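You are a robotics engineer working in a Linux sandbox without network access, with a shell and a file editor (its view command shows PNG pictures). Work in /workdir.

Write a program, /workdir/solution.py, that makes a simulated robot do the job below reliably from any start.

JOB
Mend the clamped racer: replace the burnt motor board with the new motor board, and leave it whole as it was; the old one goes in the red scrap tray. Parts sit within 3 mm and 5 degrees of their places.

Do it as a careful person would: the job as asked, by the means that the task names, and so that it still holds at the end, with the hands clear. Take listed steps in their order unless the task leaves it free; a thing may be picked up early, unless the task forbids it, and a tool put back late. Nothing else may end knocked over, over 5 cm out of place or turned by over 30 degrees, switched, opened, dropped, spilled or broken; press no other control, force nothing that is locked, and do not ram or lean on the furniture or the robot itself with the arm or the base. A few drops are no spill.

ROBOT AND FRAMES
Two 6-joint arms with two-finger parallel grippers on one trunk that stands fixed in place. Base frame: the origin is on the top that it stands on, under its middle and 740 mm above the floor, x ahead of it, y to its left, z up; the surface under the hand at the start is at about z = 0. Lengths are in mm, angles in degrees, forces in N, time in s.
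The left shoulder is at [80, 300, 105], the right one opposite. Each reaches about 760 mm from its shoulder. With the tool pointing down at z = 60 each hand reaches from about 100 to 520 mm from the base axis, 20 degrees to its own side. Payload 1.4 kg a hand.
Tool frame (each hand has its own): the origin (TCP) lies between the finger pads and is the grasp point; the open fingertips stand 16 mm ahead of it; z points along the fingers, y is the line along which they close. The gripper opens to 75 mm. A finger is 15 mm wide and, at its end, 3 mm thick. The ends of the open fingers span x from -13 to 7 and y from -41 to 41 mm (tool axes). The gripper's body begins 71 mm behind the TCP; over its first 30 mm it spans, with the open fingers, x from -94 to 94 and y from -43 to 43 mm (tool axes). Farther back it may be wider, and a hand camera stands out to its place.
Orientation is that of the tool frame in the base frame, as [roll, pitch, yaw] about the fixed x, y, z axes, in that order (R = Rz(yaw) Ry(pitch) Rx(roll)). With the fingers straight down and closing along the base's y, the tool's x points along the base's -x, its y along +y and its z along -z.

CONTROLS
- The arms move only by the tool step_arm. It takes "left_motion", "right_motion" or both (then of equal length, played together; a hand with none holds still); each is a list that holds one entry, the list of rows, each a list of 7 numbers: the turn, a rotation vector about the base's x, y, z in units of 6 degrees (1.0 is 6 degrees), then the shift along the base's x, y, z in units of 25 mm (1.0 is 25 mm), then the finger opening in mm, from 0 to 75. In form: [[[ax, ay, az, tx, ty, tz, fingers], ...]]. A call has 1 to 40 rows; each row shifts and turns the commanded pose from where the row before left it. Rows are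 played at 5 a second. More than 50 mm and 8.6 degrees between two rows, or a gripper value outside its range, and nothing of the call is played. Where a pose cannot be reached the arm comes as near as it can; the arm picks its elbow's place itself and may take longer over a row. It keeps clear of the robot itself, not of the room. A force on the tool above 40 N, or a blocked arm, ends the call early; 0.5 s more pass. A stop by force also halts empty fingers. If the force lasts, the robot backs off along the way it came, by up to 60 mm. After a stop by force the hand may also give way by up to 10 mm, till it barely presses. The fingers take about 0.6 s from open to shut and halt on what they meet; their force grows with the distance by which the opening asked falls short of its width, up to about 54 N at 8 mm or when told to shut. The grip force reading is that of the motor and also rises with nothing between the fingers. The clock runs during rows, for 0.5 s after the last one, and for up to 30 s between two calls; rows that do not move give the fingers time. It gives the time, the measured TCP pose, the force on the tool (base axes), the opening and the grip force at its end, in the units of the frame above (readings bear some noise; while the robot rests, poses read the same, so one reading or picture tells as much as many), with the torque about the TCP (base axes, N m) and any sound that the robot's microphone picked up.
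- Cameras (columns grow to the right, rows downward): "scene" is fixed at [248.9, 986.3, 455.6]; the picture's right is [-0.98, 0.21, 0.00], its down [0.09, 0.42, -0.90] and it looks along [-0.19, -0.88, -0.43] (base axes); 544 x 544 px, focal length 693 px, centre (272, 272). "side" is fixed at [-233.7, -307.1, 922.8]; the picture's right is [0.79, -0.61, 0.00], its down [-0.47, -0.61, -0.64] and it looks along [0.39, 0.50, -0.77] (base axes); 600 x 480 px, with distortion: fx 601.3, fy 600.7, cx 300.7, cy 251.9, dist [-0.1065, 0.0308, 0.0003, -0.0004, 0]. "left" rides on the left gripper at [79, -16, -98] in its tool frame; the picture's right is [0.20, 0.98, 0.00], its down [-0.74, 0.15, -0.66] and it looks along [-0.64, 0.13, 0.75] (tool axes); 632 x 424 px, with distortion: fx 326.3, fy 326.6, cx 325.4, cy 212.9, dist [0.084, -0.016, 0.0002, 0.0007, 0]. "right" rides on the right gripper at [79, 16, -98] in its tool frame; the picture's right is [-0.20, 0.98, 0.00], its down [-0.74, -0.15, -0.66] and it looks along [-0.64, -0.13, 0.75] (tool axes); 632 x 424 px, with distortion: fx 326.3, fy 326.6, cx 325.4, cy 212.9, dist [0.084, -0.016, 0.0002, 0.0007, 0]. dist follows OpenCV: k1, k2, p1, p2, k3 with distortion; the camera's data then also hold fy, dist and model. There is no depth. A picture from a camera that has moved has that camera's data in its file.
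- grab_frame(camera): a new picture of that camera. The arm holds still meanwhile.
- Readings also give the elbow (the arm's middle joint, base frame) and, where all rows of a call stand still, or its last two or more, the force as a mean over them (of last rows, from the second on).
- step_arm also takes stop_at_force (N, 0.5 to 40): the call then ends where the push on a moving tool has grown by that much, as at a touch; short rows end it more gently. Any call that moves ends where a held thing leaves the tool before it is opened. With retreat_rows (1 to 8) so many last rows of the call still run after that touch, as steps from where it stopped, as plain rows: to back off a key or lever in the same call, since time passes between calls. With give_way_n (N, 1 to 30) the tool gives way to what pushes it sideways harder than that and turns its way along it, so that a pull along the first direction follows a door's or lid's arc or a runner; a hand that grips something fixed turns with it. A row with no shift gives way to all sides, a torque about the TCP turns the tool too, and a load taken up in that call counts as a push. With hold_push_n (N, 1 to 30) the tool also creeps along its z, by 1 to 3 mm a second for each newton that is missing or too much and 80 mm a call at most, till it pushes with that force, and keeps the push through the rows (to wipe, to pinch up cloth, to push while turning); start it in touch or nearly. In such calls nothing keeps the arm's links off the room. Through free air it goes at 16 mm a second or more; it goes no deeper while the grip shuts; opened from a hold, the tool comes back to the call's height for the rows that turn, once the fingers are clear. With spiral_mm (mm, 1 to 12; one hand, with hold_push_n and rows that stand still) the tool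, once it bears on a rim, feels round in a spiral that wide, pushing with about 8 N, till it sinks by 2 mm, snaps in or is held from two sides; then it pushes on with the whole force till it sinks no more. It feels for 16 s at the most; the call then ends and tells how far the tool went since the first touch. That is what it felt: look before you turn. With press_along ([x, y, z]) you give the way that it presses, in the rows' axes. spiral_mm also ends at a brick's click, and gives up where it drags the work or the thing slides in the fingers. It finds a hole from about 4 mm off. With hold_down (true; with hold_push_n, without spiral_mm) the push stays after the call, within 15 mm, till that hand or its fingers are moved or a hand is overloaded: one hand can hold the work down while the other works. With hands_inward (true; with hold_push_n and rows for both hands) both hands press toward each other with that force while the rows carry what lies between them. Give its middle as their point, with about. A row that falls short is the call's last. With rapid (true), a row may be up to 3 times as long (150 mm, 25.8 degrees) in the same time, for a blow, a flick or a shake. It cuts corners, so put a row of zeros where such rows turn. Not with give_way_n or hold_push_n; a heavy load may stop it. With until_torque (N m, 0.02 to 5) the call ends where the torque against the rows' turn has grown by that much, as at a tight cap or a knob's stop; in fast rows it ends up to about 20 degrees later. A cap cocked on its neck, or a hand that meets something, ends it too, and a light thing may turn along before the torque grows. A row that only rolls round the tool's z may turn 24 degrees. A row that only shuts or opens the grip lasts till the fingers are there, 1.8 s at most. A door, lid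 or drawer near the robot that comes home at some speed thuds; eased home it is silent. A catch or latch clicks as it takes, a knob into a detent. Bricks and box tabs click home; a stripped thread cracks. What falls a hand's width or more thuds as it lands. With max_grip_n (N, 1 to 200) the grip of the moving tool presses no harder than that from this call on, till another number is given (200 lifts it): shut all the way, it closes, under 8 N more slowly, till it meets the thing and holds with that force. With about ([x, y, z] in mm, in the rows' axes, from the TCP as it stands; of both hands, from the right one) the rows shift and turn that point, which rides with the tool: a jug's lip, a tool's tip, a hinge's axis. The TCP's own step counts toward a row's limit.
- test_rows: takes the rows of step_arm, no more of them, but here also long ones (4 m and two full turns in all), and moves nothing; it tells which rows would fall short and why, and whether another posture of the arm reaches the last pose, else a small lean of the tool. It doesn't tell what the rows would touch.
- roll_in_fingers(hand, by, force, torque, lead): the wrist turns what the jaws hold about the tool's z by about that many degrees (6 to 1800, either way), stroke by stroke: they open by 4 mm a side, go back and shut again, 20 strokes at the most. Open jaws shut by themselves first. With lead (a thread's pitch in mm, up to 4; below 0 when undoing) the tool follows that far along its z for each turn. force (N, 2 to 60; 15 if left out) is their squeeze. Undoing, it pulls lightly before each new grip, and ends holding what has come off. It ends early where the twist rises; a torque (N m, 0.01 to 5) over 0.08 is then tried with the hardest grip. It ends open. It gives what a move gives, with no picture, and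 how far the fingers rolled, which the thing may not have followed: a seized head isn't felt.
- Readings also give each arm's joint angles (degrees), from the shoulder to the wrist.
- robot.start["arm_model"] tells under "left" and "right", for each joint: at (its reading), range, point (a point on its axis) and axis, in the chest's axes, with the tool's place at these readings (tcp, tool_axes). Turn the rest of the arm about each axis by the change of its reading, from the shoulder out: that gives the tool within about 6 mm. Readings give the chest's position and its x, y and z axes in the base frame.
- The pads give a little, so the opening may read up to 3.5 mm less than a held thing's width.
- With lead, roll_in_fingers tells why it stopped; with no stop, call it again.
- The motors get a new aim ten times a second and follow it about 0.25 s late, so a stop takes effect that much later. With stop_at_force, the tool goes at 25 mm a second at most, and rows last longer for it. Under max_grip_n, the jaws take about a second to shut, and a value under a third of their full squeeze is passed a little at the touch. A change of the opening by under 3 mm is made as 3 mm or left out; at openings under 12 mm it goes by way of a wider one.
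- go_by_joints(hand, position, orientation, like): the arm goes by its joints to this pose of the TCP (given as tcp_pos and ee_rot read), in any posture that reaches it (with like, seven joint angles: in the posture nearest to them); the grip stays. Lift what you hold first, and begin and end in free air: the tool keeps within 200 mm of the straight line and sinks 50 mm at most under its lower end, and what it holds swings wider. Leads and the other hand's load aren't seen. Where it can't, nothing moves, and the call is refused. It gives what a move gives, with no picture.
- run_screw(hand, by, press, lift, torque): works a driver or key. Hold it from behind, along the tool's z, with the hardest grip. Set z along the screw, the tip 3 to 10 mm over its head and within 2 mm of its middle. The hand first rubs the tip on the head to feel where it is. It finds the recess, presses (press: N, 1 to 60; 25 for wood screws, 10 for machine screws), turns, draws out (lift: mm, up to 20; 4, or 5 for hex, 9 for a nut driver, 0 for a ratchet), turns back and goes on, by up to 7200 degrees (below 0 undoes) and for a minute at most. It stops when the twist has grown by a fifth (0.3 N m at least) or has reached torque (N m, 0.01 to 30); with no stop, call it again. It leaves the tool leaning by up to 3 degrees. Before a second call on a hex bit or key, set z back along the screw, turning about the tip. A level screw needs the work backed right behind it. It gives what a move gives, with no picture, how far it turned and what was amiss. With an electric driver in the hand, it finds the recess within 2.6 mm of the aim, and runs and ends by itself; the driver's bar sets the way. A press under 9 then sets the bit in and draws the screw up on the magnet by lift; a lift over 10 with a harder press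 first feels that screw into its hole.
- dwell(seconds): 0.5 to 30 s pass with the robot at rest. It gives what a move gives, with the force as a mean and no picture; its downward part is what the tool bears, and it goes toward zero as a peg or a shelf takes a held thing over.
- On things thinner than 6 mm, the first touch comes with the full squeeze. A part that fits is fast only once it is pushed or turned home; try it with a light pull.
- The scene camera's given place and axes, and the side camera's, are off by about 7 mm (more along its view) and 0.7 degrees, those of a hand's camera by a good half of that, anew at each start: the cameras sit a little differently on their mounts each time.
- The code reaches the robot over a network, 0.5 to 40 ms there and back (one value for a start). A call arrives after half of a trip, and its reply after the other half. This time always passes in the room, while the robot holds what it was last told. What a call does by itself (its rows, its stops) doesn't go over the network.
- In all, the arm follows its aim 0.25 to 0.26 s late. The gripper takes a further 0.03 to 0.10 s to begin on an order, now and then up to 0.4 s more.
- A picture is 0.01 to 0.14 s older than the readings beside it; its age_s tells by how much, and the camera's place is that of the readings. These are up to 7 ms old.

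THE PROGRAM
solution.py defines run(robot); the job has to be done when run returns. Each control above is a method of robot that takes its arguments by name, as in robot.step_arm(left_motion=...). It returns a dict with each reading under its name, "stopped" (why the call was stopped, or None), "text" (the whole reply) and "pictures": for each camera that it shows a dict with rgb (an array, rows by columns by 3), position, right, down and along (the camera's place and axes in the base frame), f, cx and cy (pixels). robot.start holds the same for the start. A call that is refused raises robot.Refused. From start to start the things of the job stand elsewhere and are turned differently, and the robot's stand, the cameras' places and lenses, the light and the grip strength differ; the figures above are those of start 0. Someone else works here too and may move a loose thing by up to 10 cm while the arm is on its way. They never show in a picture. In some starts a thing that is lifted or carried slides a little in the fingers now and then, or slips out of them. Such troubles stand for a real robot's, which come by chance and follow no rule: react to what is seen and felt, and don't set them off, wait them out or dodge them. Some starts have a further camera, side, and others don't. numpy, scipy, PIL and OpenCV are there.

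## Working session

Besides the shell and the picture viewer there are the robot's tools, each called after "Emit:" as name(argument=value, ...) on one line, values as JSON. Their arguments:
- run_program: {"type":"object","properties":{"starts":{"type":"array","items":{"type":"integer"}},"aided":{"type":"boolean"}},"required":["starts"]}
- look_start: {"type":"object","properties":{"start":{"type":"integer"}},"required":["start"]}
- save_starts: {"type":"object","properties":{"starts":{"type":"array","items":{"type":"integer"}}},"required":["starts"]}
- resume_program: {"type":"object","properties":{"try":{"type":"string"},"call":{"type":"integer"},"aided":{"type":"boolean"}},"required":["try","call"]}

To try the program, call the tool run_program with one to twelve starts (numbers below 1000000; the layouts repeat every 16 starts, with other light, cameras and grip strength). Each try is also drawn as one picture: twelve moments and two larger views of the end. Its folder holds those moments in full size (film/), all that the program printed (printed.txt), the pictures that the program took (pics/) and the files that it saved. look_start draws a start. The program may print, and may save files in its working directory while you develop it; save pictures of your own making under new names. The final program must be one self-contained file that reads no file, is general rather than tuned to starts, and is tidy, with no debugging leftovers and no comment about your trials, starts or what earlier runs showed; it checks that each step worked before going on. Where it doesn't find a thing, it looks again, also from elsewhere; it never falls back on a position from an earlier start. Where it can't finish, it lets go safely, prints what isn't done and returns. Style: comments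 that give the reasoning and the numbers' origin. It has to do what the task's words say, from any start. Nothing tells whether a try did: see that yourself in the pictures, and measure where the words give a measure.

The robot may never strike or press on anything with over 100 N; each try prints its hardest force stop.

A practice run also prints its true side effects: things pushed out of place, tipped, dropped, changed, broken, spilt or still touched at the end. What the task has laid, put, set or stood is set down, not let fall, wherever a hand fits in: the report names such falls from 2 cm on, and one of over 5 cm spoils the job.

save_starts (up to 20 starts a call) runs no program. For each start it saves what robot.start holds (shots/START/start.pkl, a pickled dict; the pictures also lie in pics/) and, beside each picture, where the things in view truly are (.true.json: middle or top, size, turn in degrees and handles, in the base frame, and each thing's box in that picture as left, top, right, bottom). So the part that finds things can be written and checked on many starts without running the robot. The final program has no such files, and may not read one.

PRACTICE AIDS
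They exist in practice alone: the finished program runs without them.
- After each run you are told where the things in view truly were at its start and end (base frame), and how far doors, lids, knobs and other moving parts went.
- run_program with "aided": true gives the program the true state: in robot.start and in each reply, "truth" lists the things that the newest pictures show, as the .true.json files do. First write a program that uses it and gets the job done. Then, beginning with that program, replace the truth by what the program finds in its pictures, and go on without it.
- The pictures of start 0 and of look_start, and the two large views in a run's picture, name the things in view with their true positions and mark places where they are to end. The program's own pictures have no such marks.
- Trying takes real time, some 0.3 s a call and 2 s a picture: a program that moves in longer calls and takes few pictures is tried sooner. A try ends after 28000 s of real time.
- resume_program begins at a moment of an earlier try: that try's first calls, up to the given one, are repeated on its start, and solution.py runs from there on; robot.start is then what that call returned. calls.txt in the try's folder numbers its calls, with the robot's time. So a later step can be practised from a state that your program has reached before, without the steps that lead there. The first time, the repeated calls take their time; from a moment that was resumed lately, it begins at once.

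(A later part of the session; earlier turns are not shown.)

Emit:
run_program(starts=[1008,1009,1010,1011,1012,1013,1014,1015,1019,1021,1022,1023])

```text
start 1008: the program ran to its end; ended at 292 s after 174 calls; force stops 0; side effects: none; picture: runs/039_start1008/film.png
truly, at the start (base frame, mm): new motor board middle [151.0, 14.0, 5.0], turned -95.0 degrees; drone canopy middle [197.0, 160.0, 58.0], turned -90.0 degrees; red scrap tray top [200.0, 450.0, 4.0], turned -90.0 degrees; leaflet middle [404.0, 237.0, 133.0], turned -92.0 degrees; glue gun middle [565.0, -360.0, 18.0], turned -86.0 degrees; scrap tray middle [200.0, 450.0, 13.0], turned -90.0 degrees
truly, at the end (base frame, mm): new motor board middle [205.0, 160.0, 49.0], turned -90.0 degrees; drone canopy middle [197.0, 160.0, 58.0], turned -90.0 degrees; burnt motor board middle [195.0, 450.0, 9.0], turned -90.0 degrees; red scrap tray top [200.0, 450.0, 4.0], turned -90.0 degrees; scrap tray middle [200.0, 450.0, 13.0], turned -90.0 degrees; leaflet middle [404.0, 237.0, 133.0], turned -92.0 degrees; glue gun middle [565.0, -360.0, 18.0], turned -86.0 degrees
Done: the new motor board is in the racer, the burnt one in the tray.

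start 1009: the program ran to its end; ended at 433 s after 288 calls; force stops 0; side effects: none; picture: runs/039_start1009/film.png
truly, at the start (base frame, mm): new motor board middle [197.0, -140.0, 5.0], turned 102.0 degrees; drone canopy middle [197.0, 60.0, 58.0], turned -90.0 degrees; red scrap tray top [200.0, 350.0, 4.0], turned -90.0 degrees; scrap tray middle [200.0, 350.0, 13.0], turned -90.0 degrees; leaflet middle [495.0, 112.0, 133.0], turned -81.0 degrees; glue gun middle [565.0, -460.0, 18.0], turned -86.0 degrees; duct tape middle [565.0, 580.0, 24.0], turned -94.0 degrees
truly, at the end (base frame, mm): new motor board middle [205.0, 61.0, 49.0], turned -90.0 degrees; drone canopy middle [197.0, 60.0, 58.0], turned -90.0 degrees; burnt motor board middle [188.0, 362.0, 9.0], turned -120.0 degrees; red scrap tray top [200.0, 350.0, 4.0], turned -90.0 degrees; scrap tray middle [200.0, 350.0, 13.0], turned -90.0 degrees; leaflet middle [495.0, 112.0, 133.0], turned -81.0 degrees; glue gun middle [565.0, -460.0, 18.0], turned -86.0 degrees; duct tape middle [565.0, 580.0, 24.0], turned -94.0 degrees
the new motor board lies otherwise than planned for; trying again
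the new motor board is not where it was; trying again
the new motor board is not where it was; trying again
the new motor board is not where it was; trying again
the new motor board is not where it was; trying again
the new motor board is not where it was; trying again
the new motor board is not where it was; trying again
the new motor board is not where it was; trying again
the new motor board is not where it was; trying again
Done: the new motor board is in the racer, the burnt one in the tray.

start 1010: the program ran to its end; ended at 284 s after 181 calls; force stops 0; side effects: none; picture: runs/039_start1010/film.png
truly, at the start (base frame, mm): new motor board middle [101.0, -67.0, 5.0], turned -115.0 degrees; drone canopy middle [197.0, 160.0, 58.0], turned -90.0 degrees; red scrap tray top [200.0, 450.0, 4.0], turned -90.0 degrees; leaflet middle [541.0, 255.0, 133.0], turned -99.0 degrees; glue gun middle [565.0, -360.0, 18.0], turned -86.0 degrees; scrap tray middle [200.0, 450.0, 13.0], turned -90.0 degrees; duct tape middle [565.0, 680.0, 24.0], turned -94.0 degrees
truly, at the end (base frame, mm): new motor board middle [205.0, 160.0, 49.0], turned -90.0 degrees; drone canopy middle [197.0, 160.0, 58.0], turned -90.0 degrees; burnt motor board middle [197.0, 452.0, 9.0], turned -90.0 degrees; red scrap tray top [200.0, 450.0, 4.0], turned -90.0 degrees; scrap tray middle [200.0, 450.0, 13.0], turned -90.0 degrees; leaflet middle [541.0, 255.0, 133.0], turned -99.0 degrees; glue gun middle [565.0, -360.0, 18.0], turned -86.0 degrees
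Done: the new motor board is in the racer, the burnt one in the tray.

start 1011: the program ran to its end; ended at 353 s after 209 calls; force stops 0; side effects: none; picture: runs/039_start1011/film.png
truly, at the start (base frame, mm): new motor board middle [244.0, -164.0, 5.0], turned 82.0 degrees; drone canopy middle [197.0, 60.0, 58.0], turned -90.0 degrees; red scrap tray top [200.0, 350.0, 4.0], turned -90.0 degrees; leaflet middle [499.0, 157.0, 133.0], turned -109.0 degrees; scrap tray middle [200.0, 350.0, 13.0], turned -90.0 degrees; glue gun middle [565.0, -460.0, 18.0], turned -86.0 degrees; duct tape middle [565.0, 580.0, 24.0], turned -94.0 degrees
truly, at the end (base frame, mm): new motor board middle [205.0, 60.0, 49.0], turned -90.0 degrees; drone canopy middle [197.0, 60.0, 58.0], turned -90.0 degrees; burnt motor board middle [187.0, 360.0, 9.0], turned -121.0 degrees; red scrap tray top [200.0, 350.0, 4.0], turned -90.0 degrees; scrap tray middle [200.0, 350.0, 13.0], turned -90.0 degrees; leaflet middle [499.0, 157.0, 133.0], turned -109.0 degrees; glue gun middle [565.0, -460.0, 18.0], turned -86.0 degrees; duct tape middle [565.0, 580.0, 24.0], turned -94.0 degrees
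the new motor board lies otherwise than planned for; trying again
the new motor board lies otherwise than planned for; trying again
Done: the new motor board is in the racer, the burnt one in the tray.

start 1012: the program ran to its end; ended at 273 s after 165 calls; force stops 0; side effects: none; picture: runs/039_start1012/film.png
truly, at the start (base frame, mm): new motor board middle [168.0, -59.0, 5.0], turned -96.0 degrees; drone canopy middle [197.0, 60.0, 58.0], turned -90.0 degrees; red scrap tray top [200.0, 350.0, 4.0], turned -90.0 degrees; leaflet middle [496.0, 31.0, 133.0], turned -86.0 degrees; scrap tray middle [200.0, 350.0, 13.0], turned -90.0 degrees; glue gun middle [565.0, -460.0, 18.0], turned -86.0 degrees; duct tape middle [565.0, 580.0, 24.0], turned -94.0 degrees
truly, at the end (base frame, mm): new motor board middle [205.0, 60.0, 49.0], turned -90.0 degrees; drone canopy middle [197.0, 60.0, 58.0], turned -90.0 degrees; burnt motor board middle [196.0, 363.0, 9.0], turned -105.0 degrees; red scrap tray top [200.0, 350.0, 4.0], turned -90.0 degrees; scrap tray middle [200.0, 350.0, 13.0], turned -90.0 degrees; glue gun middle [565.0, -460.0, 18.0], turned -86.0 degrees; leaflet middle [496.0, 31.0, 133.0], turned -86.0 degrees
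Done: the new motor board is in the racer, the burnt one in the tray.

start 1013: the program ran to its end; ended at 295 s after 179 calls; force stops 0; side effects: none; picture: runs/039_start1013/film.png
truly, at the start (base frame, mm): new motor board middle [126.0, -192.0, 5.0], turned -30.0 degrees; drone canopy middle [247.0, 60.0, 58.0], turned -90.0 degrees; red scrap tray top [250.0, 350.0, 4.0], turned -90.0 degrees; scrap tray middle [250.0, 350.0, 13.0], turned -90.0 degrees; leaflet middle [505.0, 179.0, 133.0], turned -86.0 degrees; glue gun middle [615.0, -460.0, 18.0], turned -86.0 degrees; duct tape middle [615.0, 580.0, 24.0], turned -94.0 degrees
truly, at the end (base frame, mm): new motor board middle [255.0, 60.0, 49.0], turned -90.0 degrees; drone canopy middle [247.0, 60.0, 58.0], turned -89.0 degrees; burnt motor board middle [248.0, 351.0, 9.0], turned -90.0 degrees; red scrap tray top [250.0, 350.0, 4.0], turned -90.0 degrees; scrap tray middle [250.0, 350.0, 13.0], turned -90.0 degrees; leaflet middle [505.0, 179.0, 133.0], turned -86.0 degrees
Done: the new motor board is in the racer, the burnt one in the tray.

start 1014: the program ran to its end; ended at 320 s after 210 calls; force stops 0; side effects: none; picture: runs/039_start1014/film.png
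truly, at the start (base frame, mm): new motor board middle [67.0, -147.0, 5.0], turned 74.0 degrees; drone canopy middle [197.0, 60.0, 58.0], turned -90.0 degrees; red scrap tray top [200.0, 350.0, 4.0], turned -90.0 degrees; scrap tray middle [200.0, 350.0, 13.0], turned -90.0 degrees; glue gun middle [565.0, -460.0, 18.0], turned -86.0 degrees; leaflet middle [450.0, -11.0, 133.0], turned -92.0 degrees; duct tape middle [565.0, 580.0, 24.0], turned -94.0 degrees
truly, at the end (base frame, mm): new motor board middle [205.0, 61.0, 49.0], turned -90.0 degrees; drone canopy middle [197.0, 60.0, 58.0], turned -90.0 degrees; burnt motor board middle [196.0, 361.0, 9.0], turned -106.0 degrees; red scrap tray top [200.0, 350.0, 4.0], turned -90.0 degrees; scrap tray middle [200.0, 350.0, 13.0], turned -90.0 degrees; leaflet middle [450.0, -11.0, 133.0], turned -92.0 degrees; glue gun middle [565.0, -460.0, 18.0], turned -86.0 degrees; duct tape middle [565.0, 580.0, 24.0], turned -94.0 degrees
Done: the new motor board is in the racer, the burnt one in the tray.

start 1015: the program ran to its end; ended at 271 s after 167 calls; force stops 0; side effects: none; picture: runs/039_start1015/film.png
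truly, at the start (base frame, mm): new motor board middle [161.0, -100.0, 5.0], turned 120.0 degrees; drone canopy middle [247.0, 60.0, 58.0], turned -90.0 degrees; red scrap tray top [250.0, 350.0, 4.0], turned -90.0 degrees; scrap tray middle [250.0, 350.0, 13.0], turned -90.0 degrees; glue gun middle [615.0, -460.0, 18.0], turned -86.0 degrees; leaflet middle [499.0, 65.0, 133.0], turned -76.0 degrees; duct tape middle [615.0, 580.0, 24.0], turned -94.0 degrees
truly, at the end (base frame, mm): new motor board middle [255.0, 60.0, 49.0], turned -90.0 degrees; drone canopy middle [247.0, 60.0, 58.0], turned -90.0 degrees; burnt motor board middle [247.0, 351.0, 9.0], turned -90.0 degrees; red scrap tray top [250.0, 350.0, 4.0], turned -90.0 degrees; scrap tray middle [250.0, 350.0, 13.0], turned -90.0 degrees; leaflet middle [499.0, 65.0, 133.0], turned -76.0 degrees; glue gun middle [615.0, -460.0, 18.0], turned -86.0 degrees
the canopy left the fingers; trying again
Done: the new motor board is in the racer, the burnt one in the tray.

start 1019: the program ran to its end; ended at 293 s after 194 calls; force stops 0; side effects: none; picture: runs/039_start1019/film.png
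truly, at the start (base frame, mm): new motor board middle [237.0, -88.0, 5.0], turned -28.0 degrees; drone canopy middle [197.0, 60.0, 58.0], turned -90.0 degrees; red scrap tray top [200.0, 350.0, 4.0], turned -90.0 degrees; scrap tray middle [200.0, 350.0, 13.0], turned -90.0 degrees; leaflet middle [524.0, -74.0, 133.0], turned -83.0 degrees; glue gun middle [565.0, -460.0, 18.0], turned -86.0 degrees; duct tape middle [565.0, 580.0, 24.0], turned -94.0 degrees
truly, at the end (base frame, mm): new motor board middle [205.0, 60.0, 49.0], turned -90.0 degrees; drone canopy middle [197.0, 60.0, 58.0], turned -90.0 degrees; burnt motor board middle [196.0, 361.0, 9.0], turned -105.0 degrees; red scrap tray top [200.0, 350.0, 4.0], turned -90.0 degrees; scrap tray middle [200.0, 350.0, 13.0], turned -90.0 degrees; leaflet middle [524.0, -74.0, 133.0], turned -83.0 degrees; glue gun middle [565.0, -460.0, 18.0], turned -86.0 degrees
Done: the new motor board is in the racer, the burnt one in the tray.

start 1021: the program ran to its end; ended at 281 s after 189 calls; force stops 0; side effects: none; picture: runs/039_start1021/film.png
truly, at the start (base frame, mm): new motor board middle [348.0, -209.0, 5.0], turned -127.0 degrees; drone canopy middle [247.0, 60.0, 58.0], turned -90.0 degrees; red scrap tray top [250.0, 350.0, 4.0], turned -90.0 degrees; scrap tray middle [250.0, 350.0, 13.0], turned -90.0 degrees; leaflet middle [542.0, 80.0, 133.0], turned -78.0 degrees; glue gun middle [615.0, -460.0, 18.0], turned -86.0 degrees; duct tape middle [615.0, 580.0, 24.0], turned -94.0 degrees
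truly, at the end (base frame, mm): new motor board middle [255.0, 60.0, 49.0], turned -90.0 degrees; drone canopy middle [247.0, 60.0, 58.0], turned -90.0 degrees; burnt motor board middle [246.0, 349.0, 9.0], turned -90.0 degrees; red scrap tray top [250.0, 350.0, 4.0], turned -90.0 degrees; scrap tray middle [250.0, 350.0, 13.0], turned -90.0 degrees; leaflet middle [542.0, 80.0, 133.0], turned -78.0 degrees; glue gun middle [615.0, -460.0, 18.0], turned -86.0 degrees
the new motor board lies otherwise than planned for; trying again
Done: the new motor board is in the racer, the burnt one in the tray.

start 1022: the program ran to its end; ended at 262 s after 174 calls; force stops 0; side effects: none; picture: runs/039_start1022/film.png
truly, at the start (base frame, mm): new motor board middle [92.0, -108.0, 5.0], turned -104.0 degrees; drone canopy middle [247.0, 160.0, 58.0], turned -90.0 degrees; red scrap tray top [250.0, 450.0, 4.0], turned -90.0 degrees; leaflet middle [535.0, 274.0, 133.0], turned -93.0 degrees; scrap tray middle [250.0, 450.0, 13.0], turned -90.0 degrees; glue gun middle [615.0, -360.0, 18.0], turned -86.0 degrees
truly, at the end (base frame, mm): new motor board middle [255.0, 161.0, 49.0], turned -90.0 degrees; drone canopy middle [247.0, 160.0, 58.0], turned -89.0 degrees; burnt motor board middle [238.0, 440.0, 9.0], turned -135.0 degrees; red scrap tray top [250.0, 450.0, 4.0], turned -90.0 degrees; scrap tray middle [250.0, 450.0, 13.0], turned -90.0 degrees; leaflet middle [535.0, 274.0, 133.0], turned -93.0 degrees; glue gun middle [615.0, -360.0, 18.0], turned -86.0 degrees
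Done: the new motor board is in the racer, the burnt one in the tray.

start 1023: the program ran to its end; ended at 318 s after 207 calls; force stops 0; side effects: none; picture: runs/039_start1023/film.png
truly, at the start (base frame, mm): new motor board middle [133.0, -158.0, 5.0], turned 69.0 degrees; drone canopy middle [247.0, -140.0, 58.0], turned -90.0 degrees; red scrap tray top [250.0, 150.0, 4.0], turned -90.0 degrees; leaflet middle [504.0, -156.0, 133.0], turned -86.0 degrees; scrap tray middle [250.0, 150.0, 13.0], turned -90.0 degrees; duct tape middle [615.0, 380.0, 24.0], turned -94.0 degrees; glue gun middle [615.0, -660.0, 18.0], turned -86.0 degrees
truly, at the end (base frame, mm): new motor board middle [255.0, -140.0, 49.0], turned -90.0 degrees; flight controller middle [255.0, -140.0, 59.0], turned -90.0 degrees; drone canopy middle [247.0, -140.0, 58.0], turned -90.0 degrees; burnt motor board middle [245.0, 157.0, 9.0], turned -88.0 degrees; red scrap tray top [250.0, 150.0, 4.0], turned -90.0 degrees; scrap tray middle [250.0, 150.0, 13.0], turned -90.0 degrees; leaflet middle [504.0, -156.0, 133.0], turned -86.0 degrees; duct tape middle [615.0, 380.0, 24.0], turned -94.0 degrees
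Done: the new motor board is in the racer, the burnt one in the tray.
```

```bash
cd /workdir && wc -l solution.py && cat runs/039_start1009/printed.txt && cat runs/039_start1009/calls.txt | head -250 | cut -c1-160
```

```text
1887 solution.py
the new motor board lies otherwise than planned for; trying again
the new motor board is not where it was; trying again
the new motor board is not where it was; trying again
the new motor board is not where it was; trying again
the new motor board is not where it was; trying again
the new motor board is not where it was; trying again
the new motor board is not where it was; trying again
the new motor board is not where it was; trying again
the new motor board is not where it was; trying again
Done: the new motor board is in the racer, the burnt one in the tray.
1 3.2 s step_arm
2 3.2 s grab_frame
3 8.2 s step_arm
4 8.2 s grab_frame
5 10.5 s step_arm
6 10.6 s grab_frame
7 14.1 s step_arm
8 14.1 s grab_frame
9 19.3 s step_arm
10 19.3 s grab_frame
11 24.2 s step_arm
12 27.4 s step_arm
13 27.4 s grab_frame
14 32.5 s step_arm
15 32.5 s grab_frame
16 34.9 s step_arm
17 34.9 s grab_frame
18 38.4 s step_arm
19 38.5 s grab_frame
20 43.6 s step_arm
21 43.6 s grab_frame
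22 53.2 s step_arm
23 58.4 s step_arm
24 58.4 s grab_frame
25 61.7 s step_arm
26 61.7 s grab_frame
27 65.0 s step_arm
28 65.0 s grab_frame
29 72.5 s step_arm
30 72.5 s grab_frame
31 75.1 s step_arm
32 75.9 s step_arm
33 75.9 s grab_frame
34 78.5 s step_arm
35 80.0 s step_arm
36 82.2 s step_arm
37 83.2 s step_arm
38 83.6 s test_rows
39 85.5 s step_arm
40 86.7 s step_arm
41 89.0 s step_arm
42 90.3 s step_arm
43 92.3 s step_arm
44 92.3 s grab_frame
45 94.6 s step_arm
46 94.6 s grab_frame
47 97.3 s step_arm
48 98.0 s step_arm
49 98.0 s grab_frame
50 99.7 s step_arm
51 101.0 s step_arm
52 102.7 s step_arm
53 103.6 s step_arm
54 104.0 s test_rows
55 107.2 s step_arm
56 108.3 s step_arm
57 110.9 s step_arm
58 112.2 s step_arm
59 113.8 s step_arm
60 113.8 s grab_frame
61 115.5 s step_arm
62 118.9 s step_arm
63 118.9 s grab_frame
64 121.7 s step_arm
65 122.4 s step_arm
66 122.4 s grab_frame
67 124.0 s step_arm
68 125.3 s step_arm
69 127.5 s step_arm
70 128.4 s step_arm
71 135.7 s step_arm
72 135.7 s grab_frame
73 137.5 s test_rows
74 139.0 s step_arm
75 139.8 s step_arm
76 142.0 s step_arm
77 143.3 s step_arm
78 144.9 s step_arm
79 144.9 s grab_frame
80 145.2 s grab_frame
81 148.3 s test_rows
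82 150.7 s step_arm
83 150.7 s test_rows
84 154.8 s step_arm
85 154.8 s grab_frame
86 157.6 s step_arm
87 158.3 s step_arm
88 158.3 s grab_frame
89 160.3 s step_arm
90 161.7 s step_arm
91 162.1 s test_rows
92 163.2 s step_arm
93 164.0 s step_arm
94 166.1 s step_arm
95 166.8 s step_arm
96 169.3 s step_arm
97 170.6 s step_arm
98 172.1 s step_arm
99 172.2 s grab_frame
100 176.7 s step_arm
101 182.5 s step_arm
102 182.5 s test_rows
103 187.1 s step_arm
104 187.1 s grab_frame
105 190.0 s step_arm
106 190.7 s step_arm
107 190.7 s grab_frame
108 193.7 s step_arm
109 196.4 s test_rows
110 197.8 s step_arm
111 198.5 s step_arm
112 198.5 s grab_frame
113 201.4 s step_arm
114 202.3 s step_arm
115 202.3 s grab_frame
116 204.8 s step_arm
117 204.8 s grab_frame
118 207.8 s test_rows
119 208.5 s step_arm
120 209.4 s step_arm
121 209.4 s grab_frame
122 212.4 s step_arm
123 213.3 s step_arm
124 214.0 s step_arm
125 214.0 s grab_frame
126 216.6 s step_arm
127 216.7 s grab_frame
128 219.5 s test_rows
129 220.2 s step_arm
130 221.1 s step_arm
131 221.2 s grab_frame
132 224.2 s step_arm
133 225.0 s step_arm
134 225.8 s step_arm
135 225.8 s grab_frame
136 228.2 s step_arm
137 228.2 s grab_frame
138 230.9 s test_rows
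139 231.6 s step_arm
140 232.6 s step_arm
141 232.6 s grab_frame
142 235.6 s step_arm
143 236.4 s step_arm
144 237.2 s step_arm
145 237.2 s grab_frame
146 239.8 s step_arm
147 239.8 s grab_frame
148 242.7 s test_rows
149 243.4 s step_arm
150 244.4 s step_arm
151 244.4 s grab_frame
152 247.4 s step_arm
153 248.2 s step_arm
154 249.0 s step_arm
155 249.0 s grab_frame
156 251.6 s step_arm
157 251.7 s grab_frame
158 254.6 s test_rows
159 255.3 s step_arm
160 256.3 s step_arm
161 256.3 s grab_frame
162 259.5 s step_arm
163 260.2 s step_arm
164 261.0 s step_arm
165 261.0 s grab_frame
166 263.7 s step_arm
167 263.7 s grab_frame
168 266.5 s test_rows
169 267.3 s step_arm
170 268.2 s step_arm
171 268.2 s grab_frame
172 271.3 s step_arm
173 272.1 s step_arm
174 272.8 s step_arm
175 272.8 s grab_frame
176 275.5 s step_arm
177 275.5 s grab_frame
178 278.6 s test_rows
179 279.3 s step_arm
180 280.2 s step_arm
181 280.2 s grab_frame
182 283.3 s step_arm
183 284.1 s step_arm
184 284.8 s step_arm
185 284.8 s grab_frame
186 287.5 s step_arm
187 287.5 s grab_frame
188 295.6 s step_arm
189 295.6 s test_rows
190 299.8 s step_arm
191 301.7 s step_arm
192 302.7 s step_arm
193 302.7 s grab_frame
194 305.4 s step_arm
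195 305.5 s grab_frame
196 307.4 s step_arm
197 308.7 s step_arm
198 309.6 s step_arm
199 311.0 s step_arm
200 311.4 s test_rows
201 313.1 s step_arm
202 318.0 s step_arm
203 319.4 s step_arm
204 321.9 s step_arm
205 323.3 s step_arm
206 324.8 s step_arm
207 324.8 s grab_frame
208 329.7 s step_arm
209 333.9 s step_arm
210 334.0 s test_rows
211 337.9 s step_arm
212 337.9 s grab_frame
213 340.8 s step_arm
214 341.5 s step_arm
215 342.2 s step_arm
216 342.2 s grab_frame
217 343.9 s step_arm
218 344.9 s step_arm
219 345.6 s step_arm
220 346.3 s step_arm
221 347.6 s step_arm
222 349.5 s step_arm
223 350.2 s step_arm
224 353.4 s step_arm
225 353.4 s grab_frame
226 355.1 s step_arm
227 355.1 s grab_frame
228 356.6 s step_arm
229 356.6 s grab_frame
230 358.2 s step_arm
231 358.2 s grab_frame
232 360.7 s step_arm
233 362.4 s step_arm
234 364.0 s step_arm
235 364.0 s grab_frame
236 367.0 s test_rows
237 370.1 s step_arm
238 370.8 s step_arm
239 370.8 s grab_frame
240 373.5 s step_arm
241 373.5 s grab_frame
242 375.1 s step_arm
243 376.5 s step_arm
244 378.3 s step_arm
245 379.0 s step_arm
246 382.4 s step_arm
247 382.4 s grab_frame
248 384.2 s step_arm
249 384.2 s grab_frame
250 385.7 s step_arm
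```

```bash
cd /workdir && wc -l src/*.py && cat src/f_job.py
```

```text
  141 src/a_geometry.py
  285 src/b_models.py
  330 src/c_vision.py
  254 src/d_arm.py
  121 src/e_table.py
  756 src/f_job.py
 1887 total
# ----------------------------------------------------------------------------------- the job

STACK, TRAY, TABLE = 'on the racer', 'in the tray', 'on the table'

# Two rounds of places to look from, for the left hand (the right one's are their mirror image):
# x, y, z of the TCP, its yaw, and how far the fingers lean forward. Each round covers all of the
# table that the hands can reach. They lie nearer to the robot than the hands start, where
# nothing tall stands.
LOOKOUTS = (((225, 330, 160, 75, 20), (225, 370, 140, -45, 0), (200, 250, 140, -90, 20),
             (150, 130, 180, -105, 10), (200, 170, 160, 30, 10)),
            ((200, 370, 160, 75, 10), (200, 330, 140, -30, 0), (225, 250, 140, -75, 0),
             (200, 130, 160, -120, 0), (225, 130, 160, -90, 0), (225, 210, 160, 45, 10)))
REST = (225, 320, 130, 0, 0)

# How a part may have slid (mm) and swung (degrees) in the fingers, the likeliest first.
SLIPS = ((0, 0), (5, 0), (0, 12), (0, -12), (10, 0), (5, 24), (5, -24),
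         (20, 0), (20, 15), (20, -15))

REACH = 415   # from its foot, for an upright hand with room to lift
HOPELESS = 42   # the crowding of a hand that overlaps something by more than a cell of the map
DETOUR = 6    # the cost of one more grasp, on the scale of strain and crowding


def mirrored(arm, x, y, z, yaw, lean):
    side = np.sign(arm.base[1])
    return pose([x, side * y, z], turn([0, -lean, 0]) @ DOWN, side * yaw)


class Job:
    def __init__(self, robot):
        self.arms = [Arm(robot, 'left'), Arm(robot, 'right')]
        self.calibration, self.table = Calibration(self.arms), Table(self.arms)
        self.racer, self.tray = racer_frame(), scrap_tray()
        self.burnt, self.new = burnt_board(), new_board()
        self.controller, self.canopy = flight_controller(), canopy()
        self.things = [self.racer, self.tray, self.burnt, self.new, self.controller, self.canopy]
        self.stack = [self.burnt, self.controller, self.canopy]
        self.fitter = None     # the arm that works on the racer
        self.working = None    # the arm that is away from its resting place
        self.scenery = None    # the heights as first seen; on the table only the leaflet tops 80
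        self.setbacks = []     # (arm, tool pose, cost) of what did not work
        self.steps = [(self.canopy, TABLE), (self.controller, TABLE), (self.burnt, TRAY),
                      (self.new, STACK), (self.controller, STACK), (self.canopy, STACK)]

    # ---- seeing things

    def others(self, *left_out):
        """The things whose place is known."""
        return [thing for thing in self.things if thing.trusted and thing not in left_out]

    def screens(self, view, *left_out):
        return view.fingers + [planes for thing in self.others(*left_out)
                               for planes in planes_of(thing.solids, thing.pose)]

    def seat(self, height):
        """The level pose at that height over the stack's middle."""
        return levelled(self.racer.pose @ pose([0, 0, height]))

    def fit_racer(self, view, guess, shift, tilt, starts):
        """Fit the frame, with the top part on it, from one start after the other."""
        outlines = self.racer.outlines + [
            outline.placed(pose([0, 0, part.seat]))
            for part in self.stack[-1:] for outline in part.outlines if outline.kind != 'hole']
        solids = self.racer.solids + [Solid(solid.points + [0, 0, part.seat])
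                                      for part in self.stack for solid in part.solids]
        screens, fits = self.screens(view, self.racer, *self.stack), []
        for start in starts:
            fits.append(Fit(view, outlines, solids, screens, guess, shift, tilt, start))
            if fits[-1].match > 0.8:
                break
        fit = max(fits, key=lambda fit: fit.match * fit.amount, default=None)
        return fit if fit and fit.match > 0.6 and fit.amount > 40 else None

    def note_racer(self, view, fit):
        for thing, height in [(self.racer, 0)] + [(part, part.seat) for part in self.stack]:
            thing.note(view.arm, view.angles, fit.pose @ pose([0, 0, height]))
            thing.trusted = True

    def see_racer(self, view):
        """Sight the racer near where it is known to be."""
        guess = self.calibration.racer
        laden = view.arm.load is not None

        def starts():
            yield guess
            for part in [] if laden else self.stack[-1:]:
                face, _ = match_face(view, part, raised(guess, part.seat), 50, range(-9, 10, 3),
                                     view.fingers)
                yield raised(face, -part.seat)
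            for sx, sy in CORNERS:
                yield pose([3 * sx, 3 * sy, 0]) @ guess

        # A held part hides most of the frame; then the calibration has to supply the tilt.
        fit = self.fit_racer(view, guess, *((3, 0.7) if laden else (15, 4)), starts())
        if fit:
            self.note_racer(view, fit)
            if not laden:
                self.calibration.add(view, fit)
        return fit is not None

    def fit_loose(self, view, thing, floors):
        """All fits of the thing, standing at one of those heights. The leaflet shows the same
        things, but its prints do not match a level thing of the true size at the true height."""
        screens, out = self.screens(view, thing), []
        for floor in floors:
            for _, place in paint_patches(view, thing, floor):
                if floor > TRAY_FLOOR and self.racer.trusted and self.off_racer(place) > 110:
                    continue
                start, score = match_face(view, thing, pose(place), max(thing.half) * 1.2,
                                          range(0, thing.symmetry, 6), screens)
                if score < 0.25:
                    continue
                distance = length(place - view.eye)
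                fit = fit_any_way_round(view, thing, screens, start, 5 + distance / 20)
                if (fit.match > 0.65 and fit.amount > 25 and tilt_of(fit.pose) < 12
                        and abs(fit.pose[2, 3] - floor) < 6 + distance / 10
                        and thing.scorched in (None, looks_scorched(view, fit.pose, screens))):
                    out.append(fit)
        return out

    def fit_fallen(self, view, part):
        """The best fit of a part that may lie any way up, within 250 mm of its last place."""
        screens, last = self.screens(view, part), part.pose
        heights = self.table.known(self.others(part))
        twins = [other for other in self.others(part, *self.stack) if other.paint == part.paint]

        def plausible(fit):
            """It rests on something, and is neither the leaflet's print nor the other board."""
            place = apply(fit.pose, part.middle)[:2]
            support = self.table.at(heights, apply(fit.pose, part.corners)[None, :, :2]).max()
            return (fit.match > 0.62 and fit.amount > 40
                    and -8 < part.lowest(fit.pose) < support + 8
                    and self.table.at(self.scenery, place[None, None]).item() < 80
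                    and all(length(twin.pose[:2, 3] - place) > 25 for twin in twins))

        fits = self.fit_loose(view, part, [0, part.seat])
        fits += [fit_tumbled(view, part, screens, pixels, length(place - view.eye))
                 for pixels, place in paint_patches(view, part, 0)
                 if length(place[:2] - last[:2, 3]) < 250]
        # Its plain faces look much alike, so a pose far from the last one needs more proof.
        ranked = [(fit.merit(), fit) for fit in fits if fit.match > 0.72]
        for yaw in part.grasps:
            fit = fit_part(view, part, screens, last @ pose(yaw=yaw), 6)
            ranked.append((fit.merit() * (1.2 if yaw else 1.3), fit))
        ranked = [pair for pair in ranked if plausible(pair[1])]
        return max(ranked, key=lambda pair: pair[0])[1] if ranked else None

    def off_racer(self, place):
        return length(place[:2] - self.racer.pose[:2, 3])

    def see(self, view, thing):
        """Sight a thing anywhere in the view."""
        if thing in self.stack:
            return self.see_racer(view)
        if thing.fallen:
            fit = self.fit_fallen(view, thing)
        else:
            floors = [0] if thing is self.tray or not thing.sighting else [0, thing.seat]
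            fit = max(self.fit_loose(view, thing, floors), default=None, key=Fit.merit)
        thing.trusted = fit is not None
        if fit is None:
            return False
        T = fit.pose
        if thing is self.burnt and tilt_of(T) > 100:   # scrap may lie either way up
            T = T @ thing.flip
        if thing is self.new and tilt_of(T) < 45:
            T = read_lettering(view, thing, T)
        if thing is self.canopy and tilt_of(T) > 135:
            T = find_lens(view, thing, T, self.screens(view, thing))
        # Of its equal poses, keep to the one it had; a board's nose only counts once it is top up.
        if thing.sighting:
            step = 90 if thing is not self.canopy and tilt_of(T) > 60 else thing.symmetry
            T = T @ pose(yaw=step * round(yaw_of(inverse(T) @ thing.pose) / step))
        thing.note(view.arm, view.angles, T)
        if thing is self.tray or (self.place_of(thing) == TABLE and not thing.fallen):
            self.calibration.add(view, fit, 0)
        if thing is not self.tray:
            self.table.note_under(thing)
        return True

    def see_held(self, view):
        """Measure how the part lies in the fingers; it may have slid or swung between the pads."""
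        part, pads, fits = view.arm.load, apply(view.tool, [0, 0, 8]), []
        for drop, pitch in SLIPS:
            start = moved(part.pose, np.r_[0, 0, -drop, view.tool[:3, 1] * pitch], pads)
            fits.append(Fit(view, part.facing(view.eye, start), part.solids, view.fingers, start,
                            6, 8, reaches=(16, 12, 8, 5, 3, 2, 2)))
            if fits[-1].match > 0.8:
                break
        fit = max(fits, key=lambda fit: fit.match)
        if fit.match > 0.6:
            part.note(view.arm, view.angles, fit.pose)
        return fit.match > 0.6

    def place_of(self, part):
        """Where a part that is not held lies, by its last sighting; None if in no proper place."""
        T, tray = part.pose, self.tray
        if part in self.stack:
            return STACK
        if tray.trusted and np.all(np.abs((inverse(tray.pose) @ T)[:2, 3]) < tray.half):
            return TRAY if T[2, 3] < TRAY_FLOOR + 8 and tilt_of(T) < 10 else None
        # A height is the less sure, the farther off it was seen from.
        return TABLE if T[2, 3] < 6 + length(part.in_hand[:3, 3]) / 15 and tilt_of(T) < 8 else None

    def look(self, arm):
        view = arm.look()
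        self.table.note(view, self.screens(view))
        return view

    def viewpoints(self, arm, place, wrists):
        """Poses that look at a place from 130 mm up, with the wrist turned by these angles."""
        radius = length(place[:2] - arm.base)
        near = arm.base + (place[:2] - arm.base) * np.clip(radius, 150, 340) / radius
        yaws = arm.bearing(place) + np.array(wrists)
        return [pose([*near, 130], DOWN, yaw) @ pose([25, 0, 0]) for yaw in yaws]

    def find(self, thing):
        """Look for a thing: from here, round where it was, then over the whole table."""
        arms, stops = self.arms, []
        if self.working:
            stops.append((self.working, None))
        if thing.sighting:
            place = thing.pose[:3, 3]
            arms = sorted(arms, key=lambda arm: length(place[:2] - arm.base))
            stops += [(arms[0], T) for T in self.viewpoints(arms[0], place, (0, 80, -80))]
        stops += [(arm, mirrored(arm, *lookout)) for lookouts in LOOKOUTS for arm in arms
                  for lookout in lookouts]
        for arm, T in stops:
            if T is not None:
                self.travel(arm, T)
            view = self.look(arm)
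            if self.see(view, thing):
                return view
        raise GiveUp(f'the {thing.name} is nowhere to be seen')

    # ---- the first look round

    def survey(self):
        views = []
        for lookouts in LOOKOUTS:
            for arm in self.arms:
                own = []
                for lookout in lookouts:
                    self.travel(arm, mirrored(arm, *lookout))
                    own.append(arm.look())
                arm.calibrate_colours(own)
                if not arm.calibrate_mount(own):
                    raise GiveUp(f'the {arm.side} camera does not show its fingers')
                for view in own:
                    view.refresh()
                self.table.learn(own)
                views += own
            if self.discover_racer(views):
                break
        else:
            raise GiveUp('the racer is nowhere to be seen')

        # Views with the wrist turned well to both sides tell the joints' errors apart.
        place = self.racer.pose[:3, 3]
        self.fitter = min(self.arms, key=lambda arm: length(place[:2] - arm.base))
        for T in self.viewpoints(self.fitter, place, (-75, 0, 75)):
            self.travel(self.fitter, T)
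            views.append(self.fitter.look())
            self.see_racer(views[-1])
        for thing in (self.tray, self.new):
            self.discover(thing, views)
        for view in views:
            view.refresh()
            self.table.note(view, self.screens(view))
        for thing in (self.tray, self.new):
            if not thing.trusted:
                self.find(thing)
        self.scenery = self.table.heights(self.others())
        return True

    def discover_racer(self, views):
        """The racer is found by its canopy, and borne out by the frame round it."""
        found = []
        for view in views:
            for top in self.fit_loose(view, self.canopy, [self.canopy.seat]):
                start = top.pose @ pose([0, 0, -self.canopy.seat])
                fit = self.fit_racer(view, levelled(start), 20, 4, [start])
                if fit:
                    found.append((fit, view))
        if found:
            fit, best = max(found, key=lambda pair: pair[0].merit())
            self.note_racer(best, fit)
            self.calibration.add(best, fit)
            for view in views:
                if view is not best:
                    view.refresh()
                    if view.shows(self.seat(76)[None, :3, 3], view.fingers)[0]:
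                        self.see_racer(view)
        return bool(found)

    def discover(self, thing, views):
        found = []
        for view in views:
            view.refresh()
            found += [(fit.merit(), view) for fit in self.fit_loose(view, thing, [0])]
        if found:
            self.see(max(found, key=lambda pair: pair[0])[1], thing)

    # ---- moving about
< truncated lines 312-452 >
...self.stack:
            return self.fitter, part.grasp(0)
        heights, place = self.table.heights(self.others(part)), part.pose[:2, 3]
        ways = [(arm, yaw) for arm in self.arms for yaw in part.grasps]
        moves = self.next_moves(part, goal, [(arm, part.grasp(yaw)) for arm, yaw in ways])
        options, on_edge = [], 60 < tilt_of(part.pose) < 120   # then only righting it helps
        for (arm, yaw), (onward, *_) in zip(ways, moves):
            for lean, hold in part.holds(part.lying, yaw):
                T = pose([*-place, 0]) @ part.lying @ hold
                cost = self.hand_cost(part, arm, T, heights, place[None], np.zeros(1)).item()
                tilt = tilt_of(part.resting(hold))
                if cost < HOPELESS and not (on_edge and tilt > 45):
                    options.append((cost + onward + (lean / 10) ** 2 + tilt / 2, arm, hold))
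        for _, arm, hold in sorted(options, key=lambda option: option[0]):
            T = part.lying @ hold
            if arm.bends_to(T) and arm.bends_to(raised(T, part.headroom(hold))):
                self.make_way(arm)
                if arm.reaches(T, part.opening):
                    return arm, hold
        return None

    # ---- handling parts

    def pick(self, arm, part, hold):
        planned, clear = part.pose, part.headroom(hold)

        def goal(height=0):
            """The grasp, or a pose that much higher with the part still between the fingers."""
            T = part.lying @ hold
            up = [0, 0, 1] - T[2, 1] * T[:3, 1]
            return pose(up * height / up[2]) @ T

        arm.order = part.opening
        self.travel(arm, goal(clear + 45))
        for _ in range(4):
            # A fallen part may be hidden from here, but was just seen from close by.
            if not self.see(self.look(arm), part) and not part.fallen:
                part.trusted = False
                raise self.setback(arm, goal(), 5, f'the {part.name} is not where it was')
            change = difference(part.pose, planned)
            if length(change[:2]) > 30 or length(change[3:]) > 12:
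                raise Mishap(f'the {part.name} lies otherwise than planned for')
            miss = difference(goal(clear), arm.tool)
            if length(miss[:2]) < 3 and abs(miss[2]) < 5 and length(miss[3:]) < 3:
                break
            try:
                arm.settle(goal(clear), 2.5, 12, stop_at_force=20)
            except Mishap as mishap:
                raise self.setback(arm, goal(), 30, mishap)
        else:
            raise self.setback(arm, goal(), 5, f'the hand does not get over the {part.name}')

        height = arm.lower(goal(), 8)
        if height > 2.5:
            raise self.setback(arm, goal(), 15, f'the fingers met something beside the {part.name}')
        if height < -2:   # so deep, they would also shut on what lies under the part
            arm.settle(goal(), 2, 4)
        # The fingers draw the part into their middle and square to them.
        x, _, z = (inverse(arm.tool) @ part.pose)[:3, 3]
        in_hand = pose([x, 0, z], inverse(hold)[:3, :3])
        arm.set_fingers(0.0)
        if not arm.grips(part):
            part.trusted = False
            raise Mishap(f'the fingers shut to {arm.gap} mm, which is not the {part.name}')
        on_posts = part.lowest(part.pose) > 30 and self.off_racer(part.pose[:3, 3]) < 50
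        arm.load, self.stack = part, [other for other in self.stack if other is not part]
        part.note(arm, arm.angles, arm.tool @ in_hand)
        part.attempts = 0
        if on_posts:
            self.draw_off(arm)
        else:
            self.draw_out(arm)

    def drag(self, part):
        """Where no grasp fits, set the shut fingertips on the part and draw it into the open.
        One that stands on edge is drawn toward its underside, so that it tips over top up."""
        heights, T = self.table.heights(self.others(part)), part.pose
        middle, normal, corners = apply(T, part.middle), T[:2, 2], apply(T, part.corners)
        shifts, yaws = disc(0, 0, 45)[:, :2], np.arange(0, 360, 15)
        # Drawn from ahead of its middle it runs straight; borne on within 8 mm of an edge, it tips.
        starts = (middle[:2] + 0.2 * (shifts - np.outer(shifts @ normal, normal))
                  - normal * max(part.height / 2 - 8, 0))
        room = sum(self.table.room(heights, corners, share * shifts, [0]) for share in (0.4, 1))
        hold = pose([0, 0, corners[:, 2].max() + 16], DOWN)
        costs = np.array([sum(self.hand_cost(None, arm, hold, heights, places, yaws)
                              for places in (starts, starts + shifts)) for arm in self.arms])
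        costs += 0.4 * (shifts @ normal)[:, None] - room / 4
        part.trusted, part.fallen = False, True
        for best in np.argsort(costs, axis=None)[:60:4]:   # neighbours mostly fail alike
            index, row, column = np.unravel_index(best, costs.shape)
            arm, top = self.arms[index], pose([*starts[row], 0], yaw=yaws[column]) @ hold
            self.make_way(arm)
            if arm.bends_to(top) and arm.reaches(top, 0):
                break
        else:
            raise GiveUp(f'no hand gets at the {part.name}')
        arm.order = 0.0
        self.travel(arm, raised(top, 40))
        arm.lower(raised(top, middle[2] - corners[:, 2].max()), 4, 5)
        # Under the drag the soft arm stays about a third behind its command.
        arm.glide(pose([*1.4 * shifts[row], 0]) @ arm.tool, 4, hold_push_n=3)
        arm.settle(raised(arm.tool, 80), 8, 12)
        arm.set_fingers(part.opening)
        self.setbacks.append((arm, top, 10))

    def draw_off(self, arm):
        """Lift the part straight up until it is clear of the posts."""
        part = arm.load
        top = raised(arm.tool, POST_TOP + 12 - part.lowest(part.pose))
        for _ in range(3):
            arm.glide(top, 5, stop_at_force=20)
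            if part.lowest(part.pose) > POST_TOP + 6:
                return
        arm.unload()
        raise Mishap(f'the {part.name} does not come off')

    def draw_out(self, arm):
        """A part that lies close by a motor is drawn aside before it is lifted past it."""
        part = arm.load
        shifts = np.vstack([disc(0, 0, radius)[:, :2] for radius in (0, 10, 20, 30)])
        probes = np.vstack([apply(arm.tool, hand_probes(arm.gap, arm.gap))]
                           + [apply(raised(part.pose, 6), solid.points) for solid in part.solids])
        room = self.table.room(self.table.heights(self.others(part)), probes, shifts, [0])[:, 0]
        shift = shifts[np.argmax(np.minimum(room, 10) - length(shifts) / 10)]
        if shift.any():
            arm.glide(raised(arm.tool, 8), 5)
            arm.glide(pose([*shift, 0]) @ arm.tool, 5, stop_at_force=10)

    def let_go(self, arm):
        """Open the fingers and lift them clear, to where the camera sees the part well."""
        part = arm.unload()
        arm.set_fingers(part.opening)
        arm.settle(raised(arm.tool, part.headroom(inverse(part.in_hand)) + 42), 8, 12)

    def set_down(self, arm, target):
        part = arm.load
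        goal = target @ inverse(part.in_hand)
        if not (arm.bends_to(goal) and arm.reaches(goal, part.opening)):
            raise self.setback(arm, goal, 50, f'the place for the {part.name} is out of reach')
        self.travel(arm, raised(goal, 25))
        height = arm.lower(target @ inverse(part.in_hand), 5, 12)
        if abs(height) > 4:   # it may have slid in the fingers
            self.see_held(arm.look())
            if arm.lower(target @ inverse(part.in_hand), 5, 12) > 6:
                self.table.note_obstacle(target[:2, 3])
                raise Mishap(f'something lies where the {part.name} was to go')
        part.rests += 1
        self.let_go(arm)

    def check_tray(self, arm):
        """The tray is loose and may have been moved: see it again before anything is laid in."""
        place = self.tray.pose[:3, 3]
        wrist = np.clip(wrap(heading(arm.tool) - arm.bearing(place)), -60, 60)
        self.travel(arm, self.viewpoints(arm, place, [wrist])[0])
        if not self.see(self.look(arm), self.tray):
            raise Mishap('the tray is not where it was')

    def line_up(self, arm, height, within):
        """Bring the held part over the stack's middle, seeing both in the same picture."""
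        part = arm.load
        for _ in range(5):
            view = arm.look()
            if not (self.see_held(view) and self.see_racer(view)):
                raise Mishap(f'the {part.name} and the racer are not both in sight')
            miss = difference(self.seat(height), part.pose)
            square = abs(miss[5]) < 1 and length(miss[3:5]) < 2   # 1 degree is 0.4 mm at a post
            if square and length(miss[:2]) < within and -3 < miss[2] < 1.5:
                return
            # Friction holds the hand some mm off to one side on the way up and to the other on
            # the way down, so each correction ends in a descent, as the fit itself will.
            goal = self.seat(height) @ inverse(part.in_hand)
            arm.follow([(raised(goal, z), arm.angles) for z in (8, 8, 4, 0)], stop_at_force=8)

    def mount(self, arm):
        part = arm.load
        part.attempts += 1
        self.travel(arm, self.seat(POST_TOP + 20) @ inverse(part.in_hand))
        if part.entry < POST_TOP:
            self.line_up(arm, POST_TOP + 5, 2)
            arm.lower(self.seat(part.entry + 8) @ inverse(part.in_hand), 6)
        self.line_up(arm, part.entry + 4, 1)
        goal = self.seat(part.seat) @ inverse(part.in_hand)
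        height = arm.lower(goal, 5, 12)
        if height > 2:   # it bears on the posts' tips: feel round for the holes
            arm.play([np.zeros(6)] * 2, hold_push_n=6, spiral_mm=4)
            height = arm.tool[2, 3] - goal[2, 3]
        if 2 < height < part.entry - part.seat - 3:
            height = arm.lower(goal, 8, 15)
        if height > 4:
            self.draw_off(arm)
            raise Mishap(f'the {part.name} stays {height:.0f} mm above its seat')
        part.fittings += 1
        self.let_go(arm)

    def snapped(self):
        """The canopy pops as it comes off its catch, and snaps as it goes home."""
        return [sound for sound in self.fitter.sounds if sound in ('pop', 'snap')][-1:] == ['snap']

    def press_home(self):
        """Press on the middle of the canopy with shut fingers. Held in them it would bear on
        one edge; free, it levels itself, and its catch takes at 15 to 20 N."""
        arm = self.fitter
        top = self.seat(self.canopy.seat + self.canopy.height + 16) @ pose(axes=DOWN)
        arm.order = 0.0
        self.travel(arm, raised(top, 15))
        arm.settle(raised(top, 8), 2, 8)
        if abs(arm.lower(top, 4, 8)) < 6:
            for force in (22, 30):
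                if not self.snapped():
                    arm.play([np.zeros(6)] * 10, hold_push_n=force)
        arm.settle(raised(top, 35), 8, 12)
        return self.snapped()

    def check_seat(self, part, view):
        """A part seen in its seat belongs to the stack again."""
        near = part not in self.stack and self.off_racer(part.pose[:3, 3]) < 10
        if near and self.see_racer(view):
            miss = difference(part.pose, self.racer.pose @ pose([0, 0, part.seat]))
            if length(miss[:3]) < 2.5 and length(miss[3:]) < 4:
                self.stack.append(part)

    # ---- the steps

    def arrived(self, part, goal):
        """Whether a part that is not held is seen at its goal, and fast there."""
        if goal == TRAY and not self.tray.trusted:
            self.find(self.tray)
        if not part.trusted:
            self.check_seat(part, self.find(part))
        if self.place_of(part) != goal:
            return False
        if part is not self.canopy or goal != STACK or self.press_home():
            return True
        if part.fittings > 2:
            raise GiveUp('the canopy is in place, but its catch was not heard to take')
        return False

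    def advance(self, part, goal):
        """Take the part up if it is not held, and bring it to its goal or nearer to it."""
        arm = self.working
        if arm is None or arm.load is None:
            if self.arrived(part, goal):
                return True
            grasp = self.choose_grasp(part, goal)
            if grasp is None:
                self.drag(part)
                return False
            arm, hold = grasp
            self.pick(arm, part, hold)
        # A part that twice fails to go on is set down, to be taken afresh.
        direct = self.tray.trusted if goal == TRAY else part.attempts < 2
        where, target = self.destination(arm, goal, direct)
        if where == STACK:
            self.mount(arm)
        elif where == TRAY:
            self.check_tray(arm)
            self.set_down(arm, self.destination(arm, goal)[1])
            self.tray.trusted = False   # the check is to rest on a fresh sight of both
        else:
            self.set_down(arm, target)
        return False

    def persist(self, attempts, action, *arguments):
        """Repeat an action until it reports success."""
        for _ in range(attempts):
            try:
                if action(*arguments):
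                    return True
            except Mishap as mishap:
                print(f'{mishap}; trying again')
                self.back_off()
        return False

    def back_off(self):
        """Release what the fingers hold by mistake, and lift them above the stack."""
        arm = self.working
        if arm:
            with suppress(Mishap):
                if arm.load is None and arm.order == 0:
                    arm.set_fingers(min(max(arm.gap + 18, 60), 75))
                arm.glide(raised(arm.tool, max(0, 105 - arm.tool[2, 3])), 10)

    def work(self):
        if not self.persist(3, self.survey):
            raise GiveUp('the hands cannot look round the table')
        while self.steps:
            part, goal = self.steps[0]
            part.rests = 0
            if not self.persist(30, self.advance, part, goal):
                raise GiveUp(f'the {part.name} could not be brought {goal}')
            self.steps.pop(0)

    def withdraw(self):
        """Set down what is still held, and take the hand clear of the work."""
        arm = self.working
        if arm and arm.load:
            self.set_down(arm, self.destination(arm, TABLE)[1])
        if arm:
            self.rest()
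        return True


def run(robot):
    job = Job(robot)
    try:
        job.work()
        print('Done: the new motor board is in the racer, the burnt one in the tray.')
    except Exception as reason:   # whatever stops the work, the hand still has to let go safely
        print(f'Stopped: {reason}.')
        print('Not done:', '; '.join(f'{part.name} {goal}' for part, goal in job.steps))
    if not job.persist(5, job.withdraw):
        print('Not done: the hand could not be freed and taken clear.')
```

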